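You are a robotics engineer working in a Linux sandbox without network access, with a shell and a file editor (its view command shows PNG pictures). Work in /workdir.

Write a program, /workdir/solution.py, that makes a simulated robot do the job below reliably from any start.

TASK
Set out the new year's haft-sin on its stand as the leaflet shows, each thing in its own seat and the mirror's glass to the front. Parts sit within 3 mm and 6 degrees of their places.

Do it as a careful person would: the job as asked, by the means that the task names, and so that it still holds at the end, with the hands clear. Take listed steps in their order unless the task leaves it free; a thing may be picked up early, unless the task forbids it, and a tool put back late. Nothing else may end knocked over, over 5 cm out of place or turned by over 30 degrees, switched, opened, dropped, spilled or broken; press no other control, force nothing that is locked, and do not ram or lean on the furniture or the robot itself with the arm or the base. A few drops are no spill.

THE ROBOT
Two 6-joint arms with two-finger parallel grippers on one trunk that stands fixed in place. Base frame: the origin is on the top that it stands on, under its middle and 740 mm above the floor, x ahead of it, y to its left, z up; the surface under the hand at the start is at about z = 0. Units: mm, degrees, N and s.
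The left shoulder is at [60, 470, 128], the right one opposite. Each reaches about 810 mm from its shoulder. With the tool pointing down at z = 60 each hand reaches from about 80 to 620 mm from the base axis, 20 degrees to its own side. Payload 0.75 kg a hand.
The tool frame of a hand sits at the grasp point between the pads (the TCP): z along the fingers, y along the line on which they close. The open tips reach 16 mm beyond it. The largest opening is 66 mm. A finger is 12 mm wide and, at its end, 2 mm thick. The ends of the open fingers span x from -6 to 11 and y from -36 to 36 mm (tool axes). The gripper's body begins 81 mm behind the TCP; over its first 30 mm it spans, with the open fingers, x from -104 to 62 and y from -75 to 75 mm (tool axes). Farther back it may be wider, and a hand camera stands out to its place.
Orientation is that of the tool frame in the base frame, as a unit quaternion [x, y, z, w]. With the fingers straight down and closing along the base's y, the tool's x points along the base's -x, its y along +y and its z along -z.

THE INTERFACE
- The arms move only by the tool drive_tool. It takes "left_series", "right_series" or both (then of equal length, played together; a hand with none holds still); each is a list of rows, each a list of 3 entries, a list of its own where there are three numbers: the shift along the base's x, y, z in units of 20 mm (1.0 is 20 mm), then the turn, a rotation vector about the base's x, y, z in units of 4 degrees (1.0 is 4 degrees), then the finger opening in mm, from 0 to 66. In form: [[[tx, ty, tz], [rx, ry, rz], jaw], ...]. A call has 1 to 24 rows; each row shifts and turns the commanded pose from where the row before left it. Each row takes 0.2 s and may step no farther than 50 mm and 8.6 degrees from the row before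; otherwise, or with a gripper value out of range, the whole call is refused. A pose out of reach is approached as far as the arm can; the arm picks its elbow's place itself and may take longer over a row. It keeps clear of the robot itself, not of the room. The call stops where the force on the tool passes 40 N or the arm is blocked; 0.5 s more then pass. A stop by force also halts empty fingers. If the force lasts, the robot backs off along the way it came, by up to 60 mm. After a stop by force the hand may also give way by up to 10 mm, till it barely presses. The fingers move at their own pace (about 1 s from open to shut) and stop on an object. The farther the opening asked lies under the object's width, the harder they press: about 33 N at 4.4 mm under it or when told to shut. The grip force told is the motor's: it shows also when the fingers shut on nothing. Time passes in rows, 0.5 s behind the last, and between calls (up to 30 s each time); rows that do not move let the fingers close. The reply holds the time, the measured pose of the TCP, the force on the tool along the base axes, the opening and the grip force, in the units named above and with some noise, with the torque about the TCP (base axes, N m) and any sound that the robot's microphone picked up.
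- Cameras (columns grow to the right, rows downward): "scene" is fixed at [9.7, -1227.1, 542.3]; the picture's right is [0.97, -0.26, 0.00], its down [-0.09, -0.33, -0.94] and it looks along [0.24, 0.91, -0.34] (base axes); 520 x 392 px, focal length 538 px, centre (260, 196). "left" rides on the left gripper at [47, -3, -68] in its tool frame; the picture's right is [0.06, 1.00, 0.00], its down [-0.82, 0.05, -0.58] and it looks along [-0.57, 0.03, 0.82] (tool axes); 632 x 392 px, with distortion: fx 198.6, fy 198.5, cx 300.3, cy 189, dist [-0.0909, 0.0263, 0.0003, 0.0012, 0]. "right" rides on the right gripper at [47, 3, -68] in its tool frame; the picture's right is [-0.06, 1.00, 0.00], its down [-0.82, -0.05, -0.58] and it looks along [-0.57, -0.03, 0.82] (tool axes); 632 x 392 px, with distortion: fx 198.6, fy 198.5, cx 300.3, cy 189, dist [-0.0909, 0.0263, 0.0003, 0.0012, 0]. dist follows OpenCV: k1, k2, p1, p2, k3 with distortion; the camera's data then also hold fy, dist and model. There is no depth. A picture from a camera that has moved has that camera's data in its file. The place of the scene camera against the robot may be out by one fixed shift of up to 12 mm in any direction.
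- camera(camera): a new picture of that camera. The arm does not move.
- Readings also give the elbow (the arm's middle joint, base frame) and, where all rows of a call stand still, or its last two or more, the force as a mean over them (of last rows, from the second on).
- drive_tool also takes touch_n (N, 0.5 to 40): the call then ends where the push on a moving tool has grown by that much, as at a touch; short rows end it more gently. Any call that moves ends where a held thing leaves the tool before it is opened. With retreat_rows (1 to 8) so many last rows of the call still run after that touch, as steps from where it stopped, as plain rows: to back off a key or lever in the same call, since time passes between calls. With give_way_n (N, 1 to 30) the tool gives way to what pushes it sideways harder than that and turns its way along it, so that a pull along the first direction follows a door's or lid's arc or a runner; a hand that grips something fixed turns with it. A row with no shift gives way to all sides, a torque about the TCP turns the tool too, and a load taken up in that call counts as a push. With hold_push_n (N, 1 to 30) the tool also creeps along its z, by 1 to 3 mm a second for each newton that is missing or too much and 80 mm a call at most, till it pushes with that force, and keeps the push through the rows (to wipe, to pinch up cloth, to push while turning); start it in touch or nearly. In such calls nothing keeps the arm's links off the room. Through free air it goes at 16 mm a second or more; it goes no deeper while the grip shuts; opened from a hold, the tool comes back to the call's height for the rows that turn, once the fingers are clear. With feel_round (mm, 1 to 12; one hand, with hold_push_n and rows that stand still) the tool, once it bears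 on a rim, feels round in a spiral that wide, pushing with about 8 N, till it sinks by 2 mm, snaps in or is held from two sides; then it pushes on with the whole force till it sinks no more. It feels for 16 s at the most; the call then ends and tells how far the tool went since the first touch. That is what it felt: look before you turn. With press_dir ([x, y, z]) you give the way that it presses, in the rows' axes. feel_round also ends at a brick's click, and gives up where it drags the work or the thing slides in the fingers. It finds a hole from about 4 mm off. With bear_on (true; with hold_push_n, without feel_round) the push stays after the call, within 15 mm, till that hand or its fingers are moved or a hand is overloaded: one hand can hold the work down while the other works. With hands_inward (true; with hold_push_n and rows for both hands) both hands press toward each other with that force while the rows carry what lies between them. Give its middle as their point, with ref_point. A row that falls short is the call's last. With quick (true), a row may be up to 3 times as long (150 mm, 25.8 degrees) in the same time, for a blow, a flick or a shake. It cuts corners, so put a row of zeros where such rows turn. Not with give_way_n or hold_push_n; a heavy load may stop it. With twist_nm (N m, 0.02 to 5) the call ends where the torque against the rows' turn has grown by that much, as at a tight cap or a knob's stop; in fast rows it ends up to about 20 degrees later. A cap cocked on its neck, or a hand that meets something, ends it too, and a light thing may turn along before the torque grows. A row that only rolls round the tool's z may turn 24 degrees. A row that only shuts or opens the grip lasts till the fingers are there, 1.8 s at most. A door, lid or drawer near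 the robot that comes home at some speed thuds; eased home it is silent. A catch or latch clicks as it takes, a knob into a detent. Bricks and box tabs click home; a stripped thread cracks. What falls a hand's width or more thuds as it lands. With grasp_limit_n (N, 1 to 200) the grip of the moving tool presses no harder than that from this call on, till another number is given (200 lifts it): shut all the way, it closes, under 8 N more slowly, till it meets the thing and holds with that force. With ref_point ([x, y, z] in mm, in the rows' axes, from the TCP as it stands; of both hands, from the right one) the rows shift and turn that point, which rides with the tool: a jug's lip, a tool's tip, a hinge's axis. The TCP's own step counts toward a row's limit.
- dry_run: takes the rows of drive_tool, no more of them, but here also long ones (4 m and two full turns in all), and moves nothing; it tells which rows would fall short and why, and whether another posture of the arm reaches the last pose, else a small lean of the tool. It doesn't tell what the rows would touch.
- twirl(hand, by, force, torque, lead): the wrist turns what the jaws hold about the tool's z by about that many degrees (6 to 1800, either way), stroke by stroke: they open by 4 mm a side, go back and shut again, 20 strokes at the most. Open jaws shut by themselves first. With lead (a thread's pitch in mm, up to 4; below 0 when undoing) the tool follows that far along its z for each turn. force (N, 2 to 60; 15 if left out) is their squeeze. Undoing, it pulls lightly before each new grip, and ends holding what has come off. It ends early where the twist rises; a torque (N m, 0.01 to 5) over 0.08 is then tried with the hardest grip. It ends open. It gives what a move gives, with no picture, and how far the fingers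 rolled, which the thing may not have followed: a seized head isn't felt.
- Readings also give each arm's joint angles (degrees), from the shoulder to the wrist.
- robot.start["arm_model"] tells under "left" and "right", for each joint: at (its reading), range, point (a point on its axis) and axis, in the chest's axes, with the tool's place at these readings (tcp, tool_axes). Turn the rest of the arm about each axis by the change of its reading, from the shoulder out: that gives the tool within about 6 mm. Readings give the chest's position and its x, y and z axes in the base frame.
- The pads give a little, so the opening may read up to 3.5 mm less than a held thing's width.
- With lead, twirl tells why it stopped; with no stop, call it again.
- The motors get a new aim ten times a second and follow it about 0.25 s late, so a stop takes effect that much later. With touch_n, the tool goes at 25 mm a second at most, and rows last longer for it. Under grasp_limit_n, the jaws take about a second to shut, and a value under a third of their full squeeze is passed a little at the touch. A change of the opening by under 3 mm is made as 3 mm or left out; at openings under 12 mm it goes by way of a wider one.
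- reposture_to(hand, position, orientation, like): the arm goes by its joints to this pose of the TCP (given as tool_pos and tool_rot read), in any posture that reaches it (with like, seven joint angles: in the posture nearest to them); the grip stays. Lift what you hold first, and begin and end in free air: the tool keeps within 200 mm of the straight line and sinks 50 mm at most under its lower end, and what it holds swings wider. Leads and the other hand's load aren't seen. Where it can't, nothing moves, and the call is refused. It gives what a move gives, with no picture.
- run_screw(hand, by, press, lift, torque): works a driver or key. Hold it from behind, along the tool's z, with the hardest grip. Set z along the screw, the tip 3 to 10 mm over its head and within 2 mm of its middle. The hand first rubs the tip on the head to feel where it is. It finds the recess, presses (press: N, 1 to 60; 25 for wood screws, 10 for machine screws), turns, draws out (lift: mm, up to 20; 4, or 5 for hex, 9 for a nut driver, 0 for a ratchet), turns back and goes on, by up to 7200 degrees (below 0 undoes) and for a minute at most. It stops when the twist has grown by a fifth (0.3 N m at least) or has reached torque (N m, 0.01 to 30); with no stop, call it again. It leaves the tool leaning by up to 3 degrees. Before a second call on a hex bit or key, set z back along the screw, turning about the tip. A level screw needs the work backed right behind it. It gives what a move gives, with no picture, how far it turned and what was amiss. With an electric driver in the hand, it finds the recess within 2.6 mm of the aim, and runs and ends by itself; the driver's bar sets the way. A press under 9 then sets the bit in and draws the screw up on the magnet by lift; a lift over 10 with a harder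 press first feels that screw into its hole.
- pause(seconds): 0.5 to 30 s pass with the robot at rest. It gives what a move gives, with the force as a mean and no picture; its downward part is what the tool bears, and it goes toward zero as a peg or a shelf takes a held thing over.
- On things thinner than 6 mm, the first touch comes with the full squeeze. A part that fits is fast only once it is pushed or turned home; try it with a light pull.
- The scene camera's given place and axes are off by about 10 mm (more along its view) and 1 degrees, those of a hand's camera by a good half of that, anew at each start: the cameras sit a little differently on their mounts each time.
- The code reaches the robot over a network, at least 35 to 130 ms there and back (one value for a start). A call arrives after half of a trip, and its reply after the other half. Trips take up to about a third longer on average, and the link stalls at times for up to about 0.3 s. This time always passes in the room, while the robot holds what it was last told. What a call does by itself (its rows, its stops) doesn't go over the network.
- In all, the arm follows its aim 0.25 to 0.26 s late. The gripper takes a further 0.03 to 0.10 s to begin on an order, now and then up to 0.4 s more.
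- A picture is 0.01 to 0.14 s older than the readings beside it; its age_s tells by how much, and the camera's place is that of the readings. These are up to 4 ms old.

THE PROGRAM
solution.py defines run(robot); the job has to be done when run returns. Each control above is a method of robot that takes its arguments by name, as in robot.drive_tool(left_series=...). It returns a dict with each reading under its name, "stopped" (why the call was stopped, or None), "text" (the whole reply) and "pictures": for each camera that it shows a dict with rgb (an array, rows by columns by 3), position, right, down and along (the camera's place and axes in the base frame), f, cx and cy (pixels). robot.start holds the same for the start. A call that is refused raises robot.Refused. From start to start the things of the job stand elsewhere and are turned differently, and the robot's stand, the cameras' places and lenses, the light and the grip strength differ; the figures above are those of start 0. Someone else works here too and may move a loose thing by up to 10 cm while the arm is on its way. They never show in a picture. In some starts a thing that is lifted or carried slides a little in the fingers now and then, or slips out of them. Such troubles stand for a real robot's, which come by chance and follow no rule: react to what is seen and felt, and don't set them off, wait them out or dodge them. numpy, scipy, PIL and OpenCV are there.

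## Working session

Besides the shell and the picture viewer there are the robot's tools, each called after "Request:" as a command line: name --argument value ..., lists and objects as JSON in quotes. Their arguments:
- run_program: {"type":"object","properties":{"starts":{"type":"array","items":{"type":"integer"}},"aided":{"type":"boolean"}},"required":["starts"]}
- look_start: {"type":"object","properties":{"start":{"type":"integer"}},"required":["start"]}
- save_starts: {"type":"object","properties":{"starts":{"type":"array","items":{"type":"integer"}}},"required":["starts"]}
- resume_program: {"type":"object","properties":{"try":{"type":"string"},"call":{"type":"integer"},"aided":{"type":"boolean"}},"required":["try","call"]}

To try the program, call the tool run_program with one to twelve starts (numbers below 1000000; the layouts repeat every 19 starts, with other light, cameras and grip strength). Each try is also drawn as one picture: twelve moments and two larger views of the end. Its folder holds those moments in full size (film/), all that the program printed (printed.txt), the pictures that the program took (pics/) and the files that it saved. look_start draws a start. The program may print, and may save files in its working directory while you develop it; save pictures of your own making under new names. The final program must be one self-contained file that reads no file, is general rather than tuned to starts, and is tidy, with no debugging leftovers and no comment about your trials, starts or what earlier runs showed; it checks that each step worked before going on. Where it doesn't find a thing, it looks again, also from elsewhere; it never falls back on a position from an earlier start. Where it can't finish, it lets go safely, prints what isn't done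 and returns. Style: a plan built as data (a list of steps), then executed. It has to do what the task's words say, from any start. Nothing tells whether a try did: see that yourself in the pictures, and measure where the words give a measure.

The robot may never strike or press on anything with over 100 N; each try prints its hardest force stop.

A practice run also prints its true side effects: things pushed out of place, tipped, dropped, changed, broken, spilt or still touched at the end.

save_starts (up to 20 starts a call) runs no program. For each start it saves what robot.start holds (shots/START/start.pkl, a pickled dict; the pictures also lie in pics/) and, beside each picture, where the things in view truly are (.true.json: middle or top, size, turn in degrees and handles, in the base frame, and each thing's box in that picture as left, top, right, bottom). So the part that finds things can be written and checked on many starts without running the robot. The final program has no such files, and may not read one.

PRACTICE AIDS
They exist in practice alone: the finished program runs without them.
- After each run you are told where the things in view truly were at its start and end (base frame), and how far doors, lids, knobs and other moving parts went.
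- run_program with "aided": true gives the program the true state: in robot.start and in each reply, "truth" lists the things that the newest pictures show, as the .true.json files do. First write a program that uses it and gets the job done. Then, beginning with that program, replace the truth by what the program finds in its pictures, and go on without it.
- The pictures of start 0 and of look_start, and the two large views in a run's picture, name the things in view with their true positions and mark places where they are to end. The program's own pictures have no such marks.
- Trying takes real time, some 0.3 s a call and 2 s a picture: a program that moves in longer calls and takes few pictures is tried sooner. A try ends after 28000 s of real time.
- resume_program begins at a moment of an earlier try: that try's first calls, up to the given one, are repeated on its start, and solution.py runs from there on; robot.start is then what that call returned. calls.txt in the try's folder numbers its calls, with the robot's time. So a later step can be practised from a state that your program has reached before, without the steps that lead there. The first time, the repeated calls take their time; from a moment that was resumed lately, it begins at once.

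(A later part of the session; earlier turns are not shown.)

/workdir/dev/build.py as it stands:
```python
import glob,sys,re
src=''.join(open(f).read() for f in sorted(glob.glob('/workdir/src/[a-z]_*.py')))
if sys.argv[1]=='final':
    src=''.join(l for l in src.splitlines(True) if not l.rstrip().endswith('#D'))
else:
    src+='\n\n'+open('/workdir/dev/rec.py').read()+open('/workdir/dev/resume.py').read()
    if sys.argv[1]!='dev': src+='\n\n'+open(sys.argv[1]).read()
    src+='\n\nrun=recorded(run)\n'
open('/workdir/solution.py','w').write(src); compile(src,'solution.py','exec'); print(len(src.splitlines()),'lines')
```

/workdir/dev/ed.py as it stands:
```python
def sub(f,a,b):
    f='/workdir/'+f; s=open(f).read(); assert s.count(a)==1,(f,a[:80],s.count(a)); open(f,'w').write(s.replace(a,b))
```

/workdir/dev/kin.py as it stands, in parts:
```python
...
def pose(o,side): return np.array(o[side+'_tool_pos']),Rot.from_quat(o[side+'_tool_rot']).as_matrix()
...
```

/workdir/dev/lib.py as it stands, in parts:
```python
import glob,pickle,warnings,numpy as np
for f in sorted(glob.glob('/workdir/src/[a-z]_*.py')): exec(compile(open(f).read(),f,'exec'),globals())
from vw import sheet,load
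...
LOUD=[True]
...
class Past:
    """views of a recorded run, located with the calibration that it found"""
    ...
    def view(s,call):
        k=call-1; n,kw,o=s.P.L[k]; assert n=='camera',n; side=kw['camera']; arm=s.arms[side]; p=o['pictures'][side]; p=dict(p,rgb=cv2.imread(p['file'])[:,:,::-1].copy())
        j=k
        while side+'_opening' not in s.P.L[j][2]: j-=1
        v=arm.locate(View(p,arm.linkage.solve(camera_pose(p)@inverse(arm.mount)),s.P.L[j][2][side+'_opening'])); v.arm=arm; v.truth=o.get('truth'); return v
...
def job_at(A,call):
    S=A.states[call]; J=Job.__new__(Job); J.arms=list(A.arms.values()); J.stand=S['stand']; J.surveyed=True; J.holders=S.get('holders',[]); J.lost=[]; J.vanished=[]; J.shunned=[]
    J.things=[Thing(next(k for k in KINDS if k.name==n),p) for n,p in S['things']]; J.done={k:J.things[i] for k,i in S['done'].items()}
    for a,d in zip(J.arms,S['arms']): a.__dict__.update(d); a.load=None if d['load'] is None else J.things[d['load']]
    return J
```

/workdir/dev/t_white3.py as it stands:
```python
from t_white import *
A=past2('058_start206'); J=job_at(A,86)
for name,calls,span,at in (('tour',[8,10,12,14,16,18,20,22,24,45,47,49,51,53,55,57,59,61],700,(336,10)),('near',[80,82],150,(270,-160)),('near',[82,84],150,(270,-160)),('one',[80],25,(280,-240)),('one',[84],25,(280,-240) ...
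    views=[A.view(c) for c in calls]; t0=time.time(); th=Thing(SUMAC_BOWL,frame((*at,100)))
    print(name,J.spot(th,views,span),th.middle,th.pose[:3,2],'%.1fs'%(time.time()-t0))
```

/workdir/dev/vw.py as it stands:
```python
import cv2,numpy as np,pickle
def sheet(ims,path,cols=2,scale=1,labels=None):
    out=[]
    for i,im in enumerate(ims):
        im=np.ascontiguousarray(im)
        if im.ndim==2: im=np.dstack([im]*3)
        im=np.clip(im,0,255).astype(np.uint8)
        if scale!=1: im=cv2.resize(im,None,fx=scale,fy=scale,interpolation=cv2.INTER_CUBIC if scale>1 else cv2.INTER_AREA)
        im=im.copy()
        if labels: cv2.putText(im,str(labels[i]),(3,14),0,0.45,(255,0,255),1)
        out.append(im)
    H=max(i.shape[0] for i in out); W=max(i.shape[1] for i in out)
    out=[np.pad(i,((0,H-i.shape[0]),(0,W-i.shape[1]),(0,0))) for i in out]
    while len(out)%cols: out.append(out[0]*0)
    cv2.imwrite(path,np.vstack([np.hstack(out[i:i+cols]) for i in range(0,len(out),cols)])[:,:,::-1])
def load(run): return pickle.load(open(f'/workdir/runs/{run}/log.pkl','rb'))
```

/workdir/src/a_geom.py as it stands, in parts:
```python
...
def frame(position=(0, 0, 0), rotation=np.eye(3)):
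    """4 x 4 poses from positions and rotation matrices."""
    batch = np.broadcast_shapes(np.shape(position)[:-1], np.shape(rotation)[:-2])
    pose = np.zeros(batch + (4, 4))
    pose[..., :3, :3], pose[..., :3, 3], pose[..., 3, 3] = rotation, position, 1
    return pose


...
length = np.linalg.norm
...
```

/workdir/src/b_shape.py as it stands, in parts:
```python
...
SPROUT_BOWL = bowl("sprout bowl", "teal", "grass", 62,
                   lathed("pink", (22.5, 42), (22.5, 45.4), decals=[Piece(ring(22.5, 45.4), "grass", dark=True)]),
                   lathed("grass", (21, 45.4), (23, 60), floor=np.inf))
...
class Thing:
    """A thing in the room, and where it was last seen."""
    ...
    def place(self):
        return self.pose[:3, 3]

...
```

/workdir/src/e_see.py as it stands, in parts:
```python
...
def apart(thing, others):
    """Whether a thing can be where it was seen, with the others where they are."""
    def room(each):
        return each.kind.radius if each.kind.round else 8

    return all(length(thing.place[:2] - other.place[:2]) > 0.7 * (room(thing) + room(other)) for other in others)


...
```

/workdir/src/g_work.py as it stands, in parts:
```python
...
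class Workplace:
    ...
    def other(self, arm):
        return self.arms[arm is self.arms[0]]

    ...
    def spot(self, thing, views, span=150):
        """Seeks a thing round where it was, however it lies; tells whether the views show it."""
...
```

```bash
cd /workdir; cp old/final_055.py solution.py; for s in 140 141 142 143; do echo == $s; grep -E "STEP drop|no flip|drop from|dropped|TROUBLE|choose.*bowl.*direct False|hunt.*bowl|overturned" runs/060_start$s/dbg.txt | awk '!/overturned/ || $4>0.6' | cut -c1-150; done
```

```text
== 140
112/213 TROUBLE right arm: the candlestick has slipped out
262/518 STEP drop oleaster bowl
267/532   hunt oleaster bowl 200 0.73 211 142.88 [109.94 -10.28  21.7 ] [ 0.01 -0.01  1.  ] T 115,-12,0 t0
267/532   hunt oleaster bowl 203 0.74 215 141.48 [110.01 -10.32  21.77] [ 0.01 -0.01  1.  ] T 115,-12,0 t0
271/544 TROUBLE drop the oleaster bowl isn't where it was
276/556   hunt oleaster bowl 192 0.69 192 130.55 [110.68 -11.12  21.94] [0. 0. 1.] T 115,-12,0 t0
276/556   hunt oleaster bowl 193 0.71 196 132.35 [110.66 -11.22  21.98] [0.   0.01 1.  ] T 115,-12,0 t0
276/556   hunt oleaster bowl 192 0.69 192 130.55 [110.68 -11.12  21.94] [0. 0. 1.] T 115,-12,0 t0
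301/607 STEP drop sprout bowl
306/624   hunt sprout bowl 239 0.65 136 281.12 [122.51 109.58  30.5 ] [ 0.01 -0.    1.  ] T 126,109,0 t0
306/624   hunt sprout bowl 240 0.66 138 278.71 [122.68 109.51  30.41] [ 0.01 -0.    1.  ] T 126,109,0 t0
306/624   hunt sprout bowl 239 0.65 136 281.12 [122.51 109.58  30.5 ] [ 0.01 -0.    1.  ] T 126,109,0 t0
306/624 TROUBLE drop the sprout bowl isn't where it was
330/694 STEP drop pudding bowl
345/741   drop from [ 325.04 -301.77  146.98] 127.41
348/745   dropped T 242,-288,6 t0
356/767   hunt pudding bowl 444 0.94 426 260.28 [ 237.21 -287.94   23.66] [0. 0. 1.] T 242,-288,6 t0
356/767   hunt pudding bowl 441 0.94 423 255.08 [ 237.21 -287.94   23.66] [0. 0. 1.] T 242,-288,6 t0
356/767   hunt pudding bowl 442 0.94 423 259.47 [ 237.2  -287.91   23.63] [0. 0. 1.] T 242,-288,6 t0
384/844 TROUBLE the blue egg isn't where it was
509/1106 STEP drop yellow bowl
513/1119   hunt yellow bowl 460 0.67 223 558.13 [156.24 333.07  16.64] [ 0.01 -0.    1.  ] T 161,333,0 t0
513/1119   hunt yellow bowl 451 0.61 203 550.73 [157.27 333.34  17.03] [-0. -0.  1.] T 161,333,0 t0
513/1119   hunt yellow bowl 460 0.68 224 560.85 [155.91 332.92  16.49] [0.01 0.   1.  ] T 161,333,0 t0
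513/1119 TROUBLE drop the yellow bowl isn't where it was
535/1166 STEP drop sumac bowl
548/1202   drop from [ 275.14 -245.48  103.78] 125.29
551/1206   dropped T 276,-285,6 t180
558/1225   overturned 139 0.80 169 0.94 [ 270.16 -285.28   28.05] [ 0.02 -0.   -1.  ] T 276,-285,6 t180
558/1225 choose sumac bowl right 36.62 direct False lean 120.00 [121.51 -12.49  29.28] [ 0.71  0.71 -0.03]
562/1241   overturned 110 0.78 127 0.45 [ 269.45 -284.58   26.25] [-0.04  0.01 -1.  ] T 276,-285,6 t180
583/1278 choose sumac bowl left 14.80 direct False lean 60.00 [114.  46.   0.] [0. 0. 1.]
588/1297   hunt sumac bowl 258 0.84 196 184.07 [109.44 -17.97  20.76] [-0. -0.  1.] T 114,-18,0 t0
588/1297 TROUBLE the sumac bowl lies otherwise than it seemed
== 141
229/415 STEP drop oleaster bowl
236/430   hunt oleaster bowl 184 0.46 118 242.68 [ 361.47 -193.84   26.41] [-0.01 -0.01  1.  ] T 355,-215,6 t0
236/430 TROUBLE drop the oleaster bowl isn't where it was
241/447   hunt oleaster bowl 221 0.68 205 158.65 [ 359.95 -209.98   26.86] [-0.01 -0.    1.  ] T 355,-215,6 t0
241/447   hunt oleaster bowl 220 0.72 213 160.58 [ 359.86 -209.87   26.74] [-0.01 -0.01  1.  ] T 355,-215,6 t0
241/447   hunt oleaster bowl 220 0.72 213 160.58 [ 359.86 -209.87   26.74] [-0.01 -0.01  1.  ] T 355,-215,6 t0
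263/498 STEP drop sprout bowl
270/516   hunt sprout bowl 450 0.73 237 557.26 [262.06 238.32  37.75] [0.01 0.   1.  ] T 265,235,6 t0
270/516   hunt sprout bowl 450 0.73 237 557.26 [262.06 238.32  37.75] [0.01 0.   1.  ] T 265,235,6 t0
270/516   hunt sprout bowl 408 0.73 213 503.84 [262.07 238.34  37.68] [0.01 0.   1.  ] T 265,235,6 t0
278/564   drop from [239.95 264.15  89.54] 125.02
281/568   dropped T 285,215,-8 t101
288/584   hunt sprout bowl 74 0.84 59 55.78 [294.5  214.03  28.41] [-0.76 -0.63 -0.16] T 285,215,-8 t101
288/584   hunt sprout bowl 73 0.73 57 57.02 [283.17 219.72  34.38] [-0.76 -0.62 -0.18] T 285,215,-8 t101
288/584   hunt sprout bowl 73 0.80 57 55.67 [296.54 213.39  27.15] [-0.75 -0.65 -0.16] T 285,215,-8 t101
290/606   hunt sprout bowl 80 0.78 85 53.72 [282.08 219.7   34.44] [-0.77 -0.61 -0.19] T 285,215,-8 t101
290/606   hunt sprout bowl 77 0.83 77 55.76 [281.02 218.89  34.64] [-0.81 -0.57 -0.16] T 285,215,-8 t101
290/606   hunt sprout bowl 86 0.83 85 55.84 [281.7  220.32  35.33] [-0.77 -0.61 -0.18] T 285,215,-8 t101
294/639   hunt sprout bowl 189 0.70 158 174.20 [282.84 218.01  34.53] [-0.78 -0.62 -0.12] T 285,215,-8 t101
294/639   hunt sprout bowl 188 0.68 158 171.60 [282.78 218.03  34.39] [-0.77 -0.62 -0.12] T 285,215,-8 t101
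294/639   hunt sprout bowl 191 0.72 163 177.39 [283.89 219.21  33.53] [-0.76 -0.63 -0.14] T 285,215,-8 t101
296/667   hunt sprout bowl 230 0.70 197 214.02 [284.27 219.74  32.56] [-0.76 -0.64 -0.12] T 285,215,-8 t101
296/667   hunt sprout bowl 189 0.70 158 174.20 [282.84 218.01  34.53] [-0.78 -0.62 -0.12] T 285,215,-8 t101
296/667   hunt sprout bowl 229 0.69 195 218.80 [284.55 220.14  32.15] [-0.76 -0.64 -0.12] T 285,215,-8 t101
298/695   hunt sprout bowl 242 0.61 189 256.99 [283.68 219.59  32.68] [-0.75 -0.64 -0.14] T 285,215,-8 t101
298/695   hunt sprout bowl 239 0.65 197 246.87 [283.39 219.18  33.2 ] [-0.76 -0.64 -0.12] T 285,215,-8 t101
298/695   hunt sprout bowl 242 0.63 195 253.13 [283.44 219.05  33.06] [-0.75 -0.65 -0.13] T 285,215,-8 t101
337/789   hunt sprout bowl 222 0.71 158 210.73 [281.57 219.51  34.64] [-0.79 -0.6  -0.14] T 285,215,-8 t101
337/789   hunt sprout bowl 124 0.68 110 90.90 [284.09 218.38  33.22] [-0.75 -0.63 -0.19] T 285,215,-8 t101
337/789   hunt sprout bowl -14 0.47 71 -74.55 [400.74 132.26  75.37] [0. 0. 1.] T 285,215,-8 t101
374/868   hunt sprout bowl 212 0.68 155 205.31 [282.12 219.53  34.81] [-0.77 -0.62 -0.15] T 285,215,-8 t101
374/868   hunt sprout bowl 91 0.81 81 65.50 [281.12 220.15  39.03] [-0.75 -0.63 -0.2 ] T 285,215,-8 t101
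374/868   hunt sprout bowl -2 0.27 6 -7.20 [424.55  17.73  71.98] [-0. -0.  1.] T 285,215,-8 t101
374/868 TROUBLE not found
374/868 STEP drop pudding bowl
377/903   hunt pudding bowl 66 0.66 236 -177.77 [ 251.15 -206.93   23.43] [-0. -0.  1.] T 246,-211,6 t0
377/903   hunt pudding bowl 250 0.40 139 386.36 [ 280.02 -159.3    18.57] [-0.01  0.    1.  ] T 246,-211,6 t0
386/932   drop from [ 253.61 -241.71   93.28] 124.90
389/936   dropped T 279,-335,-15 t55
397/958   hunt pudding bowl 289 0.87 262 184.67 [ 285.24 -330.94   28.18] [-0.4  -0.71  0.58] T 279,-335,-15 t55
397/958   hunt pudding bowl 289 0.86 261 186.04 [ 285.19 -330.92   28.23] [-0.4  -0.71  0.58] T 279,-335,-15 t55
397/958   hunt pudding bowl 144 0.50 168 63.01 [ 293.63 -348.52   21.57] [-0.54  0.62  0.57] T 279,-335,-15 t55
397/958 choose pudding bowl right 12.46 direct False lean 30.00 [136. -20.   0.] [0. 0. 1.]
399/978   hunt pudding bowl 390 0.95 289 311.10 [ 284.48 -330.77   28.52] [-0.39 -0.72  0.58] T 279,-335,-15 t55
399/978   hunt pudding bowl 390 0.95 289 308.89 [ 284.47 -330.76   28.54] [-0.39 -0.72  0.58] T 279,-335,-15 t55
534/1228 STEP drop coin bowl
549/1276   drop from [110.31 341.54 145.12] 127.47
552/1280   dropped T 73,336,0 t180
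559/1298   hunt coin bowl 330 0.73 155 402.79 [ 70.55 337.35  18.92] [-0.    0.01 -1.  ] T 73,336,0 t180
559/1298   hunt coin bowl 330 0.73 155 402.79 [ 70.55 337.35  18.92] [-0.    0.01 -1.  ] T 73,336,0 t180
559/1298   hunt coin bowl 28 0.35 76 -16.92 [ 51.28 356.63  12.42] [ 0.02  0.   -1.  ] T 73,336,0 t180
559/1298 choose coin bowl left 43.03 direct False lean 140.00 [149.07  15.07  29.28] [-0.71 -0.71 -0.03]
562/1322   hunt coin bowl 274 0.85 120 344.01 [ 69.45 337.47  18.29] [ 0.03  0.02 -1.  ] T 73,336,0 t180
580/1358 choose coin bowl right 19.66 direct False lean 60.00 [114. -42.   0.] [0. 0. 1.]
585/1379   hunt coin bowl 273 0.97 232 163.46 [156.07  26.72  18.95] [ 0. -0.  1.] T 155,24,0 t0
585/1379 TROUBLE the coin bowl lies otherwise than it seemed
610/1422 STEP drop yellow bowl
616/1443   hunt yellow bowl 504 0.78 271 613.83 [ 77.03 124.4   19.35] [ 0.01 -0.    1.  ] T 77,124,0 t0
616/1443   hunt yellow bowl 504 0.78 271 613.83 [ 77.03 124.4   19.35] [ 0.01 -0.    1.  ] T 77,124,0 t0
616/1443   hunt yellow bowl 504 0.78 271 613.83 [ 77.03 124.4   19.35] [ 0.01 -0.    1.  ] T 77,124,0 t0
616/1443 TROUBLE drop the yellow bowl isn't where it was
641/1507 STEP drop sumac bowl
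659/1557   drop from [ 411.67 -318.31  133.02] 131.69
662/1561   dropped T 408,-328,6 t180
670/1582   overturned 127 0.89 149 0.89 [ 414.02 -323.05   25.92] [ 0.02 -0.01 -1.  ] T 408,-328,6 t180
670/1582 choose sumac bowl right 43.05 direct False lean 130.00 [121.51 -12.49  29.28] [ 0.71  0.71 -0.03]
672/1590   overturned 122 0.84 148 0.62 [ 413.72 -322.72   26.19] [ 0.   -0.04 -1.  ] T 408,-328,6 t180
693/1635 choose sumac bowl left 14.41 direct False lean 60.00 [114. -42.   0.] [0. 0. 1.]
698/1654   hunt sumac bowl 314 0.93 244 239.93 [113.97 -27.55  23.62] [0.01 0.   1.  ] T 113,-29,0 t0
698/1654 TROUBLE the sumac bowl lies otherwise than it seemed
821/1868   hunt sprout bowl 125 0.76 113 86.72 [283.31 219.39  33.5 ] [-0.76 -0.62 -0.2 ] T 285,216,-7 t101
821/1868   hunt sprout bowl 11 0.36 45 -19.19 [282.35 199.05  64.41] [-0.96 -0.26 -0.1 ] T 285,216,-7 t101
821/1868   hunt sprout bowl -15 0.49 69 -73.60 [401.18 131.89  69.47] [0. 0. 1.] T 285,216,-7 t101
821/1868 choose sprout bowl left 18.79 direct False lean 60.00 [114. -42.   0.] [0. 0. 1.]
825/1898   hunt sprout bowl 165 0.70 99 183.23 [281.63 218.61  36.63] [-0.76 -0.63 -0.13] T 285,216,-7 t101
825/1898   hunt sprout bowl 165 0.70 99 183.23 [281.63 218.61  36.63] [-0.76 -0.63 -0.13] T 285,216,-7 t101
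825/1898   hunt sprout bowl 164 0.68 97 182.43 [281.62 218.63  36.69] [-0.76 -0.64 -0.13] T 285,216,-7 t101
825/1898   hunt sprout bowl 164 0.70 100 183.63 [281.63 218.63  36.6 ] [-0.76 -0.64 -0.13] T 285,216,-7 t101
825/1898   hunt sprout bowl 163 0.69 98 182.23 [281.62 218.61  36.91] [-0.76 -0.63 -0.13] T 285,216,-7 t101
827/1918   hunt sprout bowl 207 0.64 89 258.44 [284.51 219.07  31.79] [-0.75 -0.63 -0.21] T 285,216,-7 t101
827/1918   hunt sprout bowl 202 0.66 96 246.61 [282.66 219.36  35.09] [-0.76 -0.63 -0.17] T 285,216,-7 t101
827/1918   hunt sprout bowl 202 0.66 96 246.61 [282.66 219.36  35.09] [-0.76 -0.63 -0.17] T 285,216,-7 t101
== 142
78/127 choose sprout bowl right 11.53 direct False lean 20.00 [136. -42.   0.] [0. 0. 1.]
449/802 STEP drop coin bowl
457/823   hunt coin bowl 299 0.72 249 306.06 [438.09 401.96  20.38] [-0.  0.  1.] T 431,406,0 t0
457/823   hunt coin bowl 299 0.72 249 306.06 [438.09 401.96  20.38] [-0.  0.  1.] T 431,406,0 t0
465/864   drop from [477.57 403.17 113.25] 125.87
468/868   dropped T 559,420,-21 t55
474/883   hunt coin bowl 164 0.67 146 113.23 [567.1  414.89  24.84] [-0.31 -0.79  0.54] T 559,420,-21 t55
474/883   hunt coin bowl -40 0.22 29 -106.25 [445.92 235.12  25.34] [ 0.84 -0.24  0.49] T 559,420,-21 t55
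478/903   hunt coin bowl 479 0.76 327 409.25 [566.2  414.84  25.73] [-0.29 -0.77  0.56] T 559,420,-21 t55
478/903   hunt coin bowl 476 0.76 324 410.81 [566.2  414.9   25.65] [-0.29 -0.77  0.57] T 559,420,-21 t55
478/903 TROUBLE no way
478/903 STEP drop yellow bowl
484/939   hunt yellow bowl 533 0.68 240 685.96 [238.64 273.49  23.03] [-0. -0.  1.] T 233,276,6 t0
484/939   hunt yellow bowl 520 0.61 212 696.95 [237.84 273.53  22.07] [-0.02 -0.    1.  ] T 233,276,6 t0
484/939   hunt yellow bowl 520 0.61 212 696.95 [237.84 273.53  22.07] [-0.02 -0.    1.  ] T 233,276,6 t0
492/978   drop from [276.37 241.2   95.78] 127.71
495/982   dropped T 249,192,6 t0
502/998   hunt yellow bowl 279 0.84 276 186.76 [253.48 189.01  23.24] [-0.    0.01  1.  ] T 249,192,6 t0
502/998   hunt yellow bowl 279 0.81 268 189.36 [253.25 188.79  22.57] [0.01 0.01 1.  ] T 249,192,6 t0
502/998   hunt yellow bowl -6 0.45 45 -65.43 [437.89 192.57  28.42] [ 0.83 -0.21  0.52] T 249,192,6 t0
522/1044 STEP drop sumac bowl
527/1060   hunt sumac bowl 280 0.52 187 269.06 [ 239.37 -352.2    28.07] [-0.01  0.01  1.  ] T 238,-348,6 t0
527/1060   hunt sumac bowl 264 0.49 178 277.06 [ 236.33 -349.08   26.22] [ 0.   -0.01  1.  ] T 238,-348,6 t0
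527/1060 TROUBLE drop the sumac bowl isn't where it was
587/1179 TROUBLE the apple isn't where it was
594/1208 TROUBLE the left hand has no room for the apple
661/1363   hunt coin bowl 476 0.74 323 407.27 [564.69 414.96  22.12] [-0.28 -0.77  0.57] T 559,420,-21 t55
661/1363 TROUBLE no way
678/1429   hunt coin bowl 471 0.77 330 397.93 [565.14 415.27  21.94] [-0.29 -0.77  0.57] T 559,420,-21 t55
678/1429 TROUBLE no way
== 143
237/395 STEP drop oleaster bowl
244/411   hunt oleaster bowl 130 0.72 206 14.47 [ 281.43 -112.56   26.9 ] [ 0.01 -0.    1.  ] T 282,-112,6 t0
251/436   drop from [ 271.85 -100.83  102.25] 125.18
254/440   dropped T 249,-89,6 t180
260/453   hunt oleaster bowl 285 0.78 153 324.18 [249.9  -88.51  25.68] [-0.03  0.02 -1.  ] T 249,-89,6 t180
260/453   hunt oleaster bowl 282 0.77 148 323.46 [249.84 -88.58  25.81] [-0.01  0.03 -1.  ] T 249,-89,6 t180
260/453 choose oleaster bowl right 41.41 direct False lean 140.00 [150.84   9.16  29.28] [-0.71  0.71 -0.03]
263/473   hunt oleaster bowl 207 0.83 105 231.38 [248.81 -89.96  25.16] [-0.03  0.06 -1.  ] T 249,-89,6 t180
281/510 choose oleaster bowl left 17.39 direct False lean 50.00 [136.  46.   0.] [0. 0. 1.]
286/532   hunt oleaster bowl 216 0.97 204 143.06 [174.35  -5.05  21.41] [ 0. -0.  1.] T 175,-3,0 t0
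286/532   hunt oleaster bowl 215 0.97 205 141.26 [174.35  -5.07  21.38] [ 0. -0.  1.] T 175,-3,0 t0
286/532   hunt oleaster bowl 391 0.30 70 717.40 [221.11 109.48  75.36] [-0.41 -0.74  0.53] T 175,-3,0 t0
286/532 TROUBLE the oleaster bowl isn't where it was
309/580 STEP drop sprout bowl
312/591   hunt sprout bowl 340 0.74 210 369.52 [380.34 420.21  37.62] [-0.01 -0.    1.  ] T 382,421,6 t0
312/591   hunt sprout bowl 340 0.74 210 369.52 [380.34 420.21  37.62] [-0.01 -0.    1.  ] T 382,421,6 t0
312/591   hunt sprout bowl 340 0.74 210 369.52 [380.34 420.21  37.62] [-0.01 -0.    1.  ] T 382,421,6 t0
314/611   hunt sprout bowl 308 0.63 197 340.02 [379.76 419.87  37.54] [0.01 0.   1.  ] T 382,421,6 t0
314/611   hunt sprout bowl 310 0.65 205 344.02 [379.67 419.8   37.55] [0.01 0.01 1.  ] T 382,421,6 t0
314/611   hunt sprout bowl 308 0.63 197 340.02 [379.76 419.87  37.54] [0.01 0.   1.  ] T 382,421,6 t0
314/611 TROUBLE drop the sprout bowl isn't where it was
339/682 STEP drop pudding bowl
346/700   hunt pudding bowl 168 0.63 184 73.60 [ 423.98 -233.83   23.12] [ 0. -0.  1.] T 424,-235,6 t0
346/700 TROUBLE drop the pudding bowl isn't where it was
347/706 choose pudding bowl right 8.63 direct False lean 0.00 [136.  24.   0.] [0. 0. 1.]
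457/903 STEP drop coin bowl
462/918   hunt coin bowl 360 0.70 223 406.89 [480.54 554.63  19.63] [-0.    0.01  1.  ] T 483,555,0 t0
462/918   hunt coin bowl 360 0.70 223 406.89 [480.54 554.63  19.63] [-0.    0.01  1.  ] T 483,555,0 t0
462/918   hunt coin bowl 360 0.70 223 406.89 [480.54 554.63  19.63] [-0.    0.01  1.  ] T 483,555,0 t0
462/918 TROUBLE drop the coin bowl isn't where it was
518/1018 STEP drop sumac bowl
534/1068   drop from [112.02 -80.59 104.08] 128.16
537/1072   dropped T 137,-83,0 t180
544/1086   overturned 133 0.87 143 0.96 [137.9  -83.9   20.49] [ 0.01  0.01 -1.  ] T 137,-83,0 t180
544/1086 choose sumac bowl left 45.67 direct False lean 130.00 [121.51  16.49  29.28] [ 0.71 -0.71 -0.03]
549/1107   overturned 106 0.70 127 0.63 [137.78 -85.17  20.67] [ 0.01  0.01 -1.  ] T 137,-83,0 t180
568/1145 choose sumac bowl right 13.20 direct False lean 50.00 [136. -42.   0.] [0. 0. 1.]
573/1164   hunt sumac bowl 266 0.97 203 163.08 [115.58  22.04  20.95] [-0. -0.  1.] T 116,24,0 t0
573/1164 TROUBLE the sumac bowl lies otherwise than it seemed
```

```bash
cd /workdir/dev; cat > t_apart.py <<'EOF'
from lib import *
LOUD[0]=False
A=Past('060_start141'); J=job_at(A,288)
views=[A.view(c) for c in sorted(A.states) if 283<c<=288]
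th=Thing(SPROUT_BOWL,frame((240,264,60))); print(len(views),J.spot(th,views),th.middle,th.pose[:3,2])
EOF
python t_apart.py; python - <<'EOF'
from ed import sub
sub('src/e_see.py','length(thing.place[:2] - other.place[:2]) > 0.7','length((thing.middle - other.middle)[:2]) > 0.7')
EOF
python t_apart.py; python t_white3.py | grep -v overturned; timeout 300 python fake_over.py bowl 20 26; cat t_hunt.py | head -30
```

```text
2 False [240. 264.  91.] [0. 0. 1.]
2 True [293.97 214.52  29.02] [-0.77 -0.62 -0.17]
tour True [ 289.98 -245.8    26.57] [ 0.   -0.01 -1.  ] 2.9s
near True [ 288.75 -246.2    28.08] [-0.01 -0.01 -1.  ] 0.5s
near True [ 289.03 -245.15   26.79] [ 0.01 -0.   -1.  ] 0.5s
one True [ 288.67 -246.27   27.86] [ 0.01 -0.01 -1.  ] 0.0s
one True [ 289.02 -244.4    26.06] [ 0.03  0.02 -1.  ] 0.0s
one True [ 290.45 -245.1    24.64] [ 0.01 -0.01 -1.  ] 0.0s
ok   20 L16 pudding bowl (362,-467) tilt 180 head 0 7s | r35/140b>l15/50r>l1/15>
ok   21 L5 yellow bowl (315,385) tilt 180 head 0 6s | l34/140b>r13/50r>l0/10>
ok   22 L14 pudding bowl (341,-491) tilt 180 head 0 20s | r33/140b>r13/40r> sp-9l1/15>
ok   23 L0 yellow bowl (291,294) tilt 180 head 0 6s | l45/130b>r17/40r>l0/5>
ok   24 L7 pudding bowl (360,-326) tilt 180 head 0 5s | r48/130b>l15/60r>l1/15>
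ok   25 L9 sprout bowl (66,-82) tilt 180 head 0 6s | r34/120b>r14/60r>r1/5>
"""t_hunt.py [pattern]: replays every hunt of some runs against the truth"""
import sys,time; sys.path.insert(0,'/workdir/dev')
import lib
from lib import *
pat=sys.argv[1] if len(sys.argv)>1 else '.'
runs=sys.argv[2:] or ['027_start2','027_start3','027_start7','027_start11']
KEY={'red egg':'red wooden','blue egg':'blue wooden','candle':'red candle'}
res=[]; ims=[]; last=[None]
lib.note=lambda *a:last.__setitem__(0,(last[0] or [])+[a]) if a[0]=='  hunt' else None
rng=np.random.default_rng(0); P=[]; _h=lib.hunt; lib.hunt=lambda *a:(P.append(_h(*a)),P[-1])[1]
for run in runs:
    A=Past(run); seen=set()
    for l in A.txt.splitlines():
        m=re.match(r'(\d+)/\d+ +hunt (\D+) \d.*T (-?[\d.]+),(-?[\d.]+),\S+ t(\d+)',l)
        if not m or (m[1],m[2]) in seen or not re.search(pat,m[2]+'@'+m[1]): continue
        seen.add((m[1],m[2])); c=int(m[1]); kind=next(k for k in KINDS if k.name==m[2]); T=np.array([float(m[3]),float(m[4])]); tilt=int(m[5])
        J=job_at(A,c); v=A.view(c)
        if v.tool[2,3]>240: continue
        J.things=[t for t in J.things if not(t.kind is kind and t not in J.done.values() and (kind.count==1 or length(t.middle[:2]-T)<40))]
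        th=Thing(kind,frame((*(T+rng.uniform(-50,50,2)),0))); t0=time.time(); last[0]=None; P.clear(); ok=J.spot(th,[v],150); dt=time.time()-t0
        err=length(th.middle[:2]-T); ax=th.pose[:3,2]; ti=angle_between(ax,Z)
        verdict='none' if not ok else 'good' if err<14 and abs(ti-tilt)<14 else 'WRONG'
        res.append(verdict); a=last[0]
        print(run[4:],c,kind.name,verdict,'%.1fs'%dt,'err %.0f tilt %.0f/%d head %.0f'%(err,ti,tilt,np.degrees(np.arctan2(ax[1],ax[0]))),*['| %d %.2f %d %.2f d%.0f'%(*b[2:6],length(b[6][:2]-T)) for b in a or []],flush=True)
        if verdict!='good' or pat!='.': ims.append(crop(v,[(kind.shape,th.pose if ok else max(P,key=lambda f:f.merit).pose)] if P else [],(*T,20),60,size=220))
import collections; print(collections.Counter(res)); sheet(ims[:42],'v/a.png',7)
```

```bash
cd /workdir; ls -d runs/027* runs/03[0-9]* | tr '\n' ' '; mkdir -p /tmp/olddev; sed -e 's#/workdir/src/#/workdir/old/src_055/#' dev/lib.py > /tmp/olddev/lib.py; cp dev/vw.py dev/replay.py /tmp/olddev/; sed -e "s#/workdir/dev'#/tmp/olddev'#; s#v/a.png#v/b.png#" dev/t_hunt.py > /tmp/olddev/t_hunt.py
(timeout 550 python /tmp/olddev/t_hunt.py . > /tmp/old.txt 2>&1 &) ; timeout 550 python dev/t_hunt.py . > /tmp/new.txt 2>&1; sleep 10; echo; tail -2 /tmp/old.txt | cut -c1-150; tail -2 /tmp/new.txt | cut -c1-150; wc -l /tmp/old.txt /tmp/new.txt; grep -v good /tmp/old.txt | cut -c1-90 | head -20; echo; grep -v good /tmp/new.txt | cut -c1-90 | head -20
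```

```text
runs/027_start11 runs/027_start2 runs/027_start3 runs/027_start7 runs/030_start16 runs/030_start17 runs/030_start18 runs/030_start5 runs/031_start24 runs/031_start35 runs/031_start36 runs/031_start37 runs/032_start35 runs/032_start38 runs/032_start39 runs/032_start54 runs/033_start54 runs/034_start40 runs/034_start41 runs/034_start42 runs/034_start44 runs/034_start46 runs/034_start47 runs/035_start40 runs/036_start59 runs/036_start60 runs/036_start61 runs/036_start63 runs/036_start65 runs/036_start66 
start11 495 blue egg good 11.0s err 4 tilt 93/93 head -41 | 167 0.95 149 115.74 d4 | 71 0.46 48 64.41 d1
start11 560 red egg good 13.6s err 6 tilt 107/107 head -16 | 158 0.93 128 97.25 d6 | 51 0.36 37 43.74 d3 | 51 0.36 37 43.74 d3
start11 495 blue egg good 11.0s err 4 tilt 93/93 head -41 | 167 0.96 149 115.74 d4 | 71 0.46 48 64.41 d1
start11 560 red egg good 13.9s err 6 tilt 107/107 head -16 | 158 0.92 124 97.27 d6 | 51 0.36 37 43.74 d3 | 51 0.36 37 43.74 d3
   85 /tmp/old.txt
   85 /tmp/new.txt
  170 total
start3 399 oleaster bowl none 0.0s err 26 tilt 0/55 head 0
start3 401 oleaster bowl none 2.4s err 53 tilt 0/55 head 0 | 67 0.39 47 69.66 d25
start7 349 pudding bowl WRONG 2.9s err 17 tilt 54/55 head 29 | 58 0.77 37 59.63 d12 | 58 0
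start7 655 sumac bowl none 1.4s err 43 tilt 0/55 head 0 | 24 0.53 33 0.00 d19
start7 657 sumac bowl none 4.8s err 51 tilt 0/55 head 0 | 74 0.49 69 49.19 d7 | 67 0.43 66
start7 660 sumac bowl none 5.0s err 49 tilt 0/55 head 0 | 15 0.31 29 0.95 d162 | 17 0.49 4
start7 670 sumac bowl none 1.8s err 26 tilt 0/55 head 0 | 88 0.48 77 57.19 d4
start11 382 pudding bowl WRONG 3.6s err 16 tilt 0/0 head 54 | 42 0.69 66 9.72 d16 | 28 0.7
start11 388 pudding bowl WRONG 6.0s err 21 tilt 0/0 head 56 | 29 0.59 42 3.65 d12 | 36 0.3
start11 390 pudding bowl none 5.2s err 51 tilt 0/0 head 0 | 67 0.56 102 -3.56 d11 | 277 0.
start11 392 pudding bowl WRONG 1.6s err 15 tilt 0/0 head -45 | 36 0.72 52 12.03 d15

start2 237 candle WRONG 3.8s err 25 tilt 110/90 head 81 | 34 1.00 26 17.65 d2 | 35 0.58 34
start3 399 oleaster bowl none 0.0s err 26 tilt 0/55 head 0
start3 401 oleaster bowl none 2.4s err 53 tilt 0/55 head 0 | 55 0.42 51 60.79 d22
start7 655 sumac bowl none 1.8s err 43 tilt 0/55 head 0 | 33 0.43 48 0.00 d51
start7 657 sumac bowl none 5.6s err 51 tilt 0/55 head 0 | 77 0.49 66 45.99 d5 | 65 0.41 64
start7 660 sumac bowl none 5.4s err 49 tilt 0/55 head 0 | 16 0.75 44 0.00 d161 | 18 0.34 2
start11 382 pudding bowl WRONG 3.9s err 16 tilt 0/0 head 54 | 42 0.69 66 9.72 d16 | 28 0.7
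start11 388 pudding bowl WRONG 5.9s err 21 tilt 0/0 head 56 | 29 0.56 41 3.25 d13 | 64 0.2
start11 390 pudding bowl none 5.3s err 51 tilt 0/0 head 0 | 67 0.56 102 -3.56 d11 | 305 0.
start11 392 pudding bowl WRONG 1.7s err 15 tilt 0/0 head -58 | 36 0.72 53 10.85 d15
```

```bash
cd /workdir; python dev/build.py final; awk 'length>120{print FILENAME": "FNR": "length}' solution.py; grep -n -E "note\(|Rec\.|dump\(|truth|#D|open\(" solution.py; cp -r src old/src_061; cp solution.py old/final_061.py; diff old/final_055.py solution.py
```

```text
2137 lines
274a275,279
>     def white(self):
>         """Whether it shows no colour when it lies upside down."""
>         return self.shape[0].colour == "white"
> 
>     @property
283,284c288,289
<         middle = rotation[:, 2] * self.height / 2
<         return frame((-middle[0], -middle[1], -(self.points @ rotation[2]).min()), rotation)
---
>         top = rotation[:, 2] * self.height
>         return frame((-top[0] / 2, -top[1] / 2, -(self.points @ rotation[2]).min(initial=top[2])), rotation)
290c295
<         tilts = {round(np.degrees(np.arctan2(up, out)) / 8) * 8
---
>         tilts = {round(np.degrees(np.arctan2(up, out)) / 7.5) * 7.5
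304c309
<     shape = [lathed(glaze, (15.8, 0.3), (15.8, 9.8), crisp=False),
---
>     shape = [lathed(glaze, (15.8, 0.3), (15.8, 9.8), crisp=False, decals=[Piece(ring(15.8, 0.3)[::-1], glaze)]),
986,990c991,992
< def likely_places(looks, kind, places, count=3):
<     """Some places, well apart, where the pictures show a thing's colours."""
<     (colours, _), = kind.body
<     cores = [ring(0.4 * kind.radius, z, count=4) for z in (kind.radius, kind.height / 2)]
<     score = sum(resemblance(looks, [(colours, core)], frame(places)) for core in cores)
---
> def peaks(places, score, least, count):
>     """Some places, well apart, with the best scores."""
992c994
<         if score.max(initial=0) > 0.5:
---
>         if score.max(initial=0) > least:
997a1000,1022
> def likely_places(looks, kind, places, count):
>     """Some places where the pictures show a thing's colours."""
>     (colours, _), = kind.body
>     cores = [ring(0.4 * kind.radius, z, count=4) for z in (kind.radius, kind.height / 2)]
>     return peaks(places, sum(resemblance(looks, [(colours, core)], frame(places)) for core in cores), 0.5, count)
> 
> 
> def overturned(looks, kind, places):
>     """Fits for a white thing that lies upside down, and so shows nothing but its outline."""
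>     rest, tiles, score = kind.resting(turn(Y, 180)), places[:, :2] // 56, np.zeros(len(places))
>     for tile in np.unique(tiles, axis=0):
>         inside = (tiles == tile).all(1)
>         guess = shifted(rest, places[inside].mean(0))
>         near = clearest(looks, guess[:3, 3], 2)
>         score[inside] = edge_scores(near, kind.shape, guess, shifted(rest, places[inside]), 1.5)
>     for place in peaks(places, score, 4, 10):
>         near = clearest(looks, place, 2)
>         fit = measure(near, kind, shifted(rest, place), [6, 6, 3, 2, 2, 6], [3, 3, 3, 0, 0, 0])
>         whiteness = resemblance(near, [("white", spots((10, 0), (22, 14)))], fit.pose[None])[0]
>         if fit.share > 0.64 and fit.hits > 35 and whiteness > 0.5:
>             yield fit
> 
> 
1050,1053c1075,1080
< def apart(a, b):
<     """Whether two things can both be where they were seen."""
<     room = sum(thing.kind.radius if thing.kind.round else 8 for thing in (a, b))
<     return length(a.place[:2] - b.place[:2]) > 0.7 * room
---
> def apart(thing, others):
>     """Whether a thing can be where it was seen, with the others where they are."""
>     def room(each):
>         return each.kind.radius if each.kind.round else 8
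> 
>     return all(length((thing.middle - other.middle)[:2]) > 0.7 * (room(thing) + room(other)) for other in others)
1061c1088
<         if merit > least and thing.kind in wanted and all(apart(thing, t) for t in [*things, *others]):
---
>         if merit > least and thing.kind in wanted and apart(thing, [*things, *others]):
1440,1441c1467
<             free = all(apart(Thing(kind, fit.pose), other) for other in others)
<             if free and fit.hits > 20 and fit.share > 0.5 and colours > 0:
---
>             if fit.hits > 20 and fit.share > 0.5 and colours > 0 and apart(Thing(kind, fit.pose), others):
1442a1469,1471
>         if kind.white and not found:
>             fits = overturned(looks, kind, places)
>             found = [(fit.merit, fit.pose) for fit in fits if apart(Thing(kind, fit.pose), others)]
```

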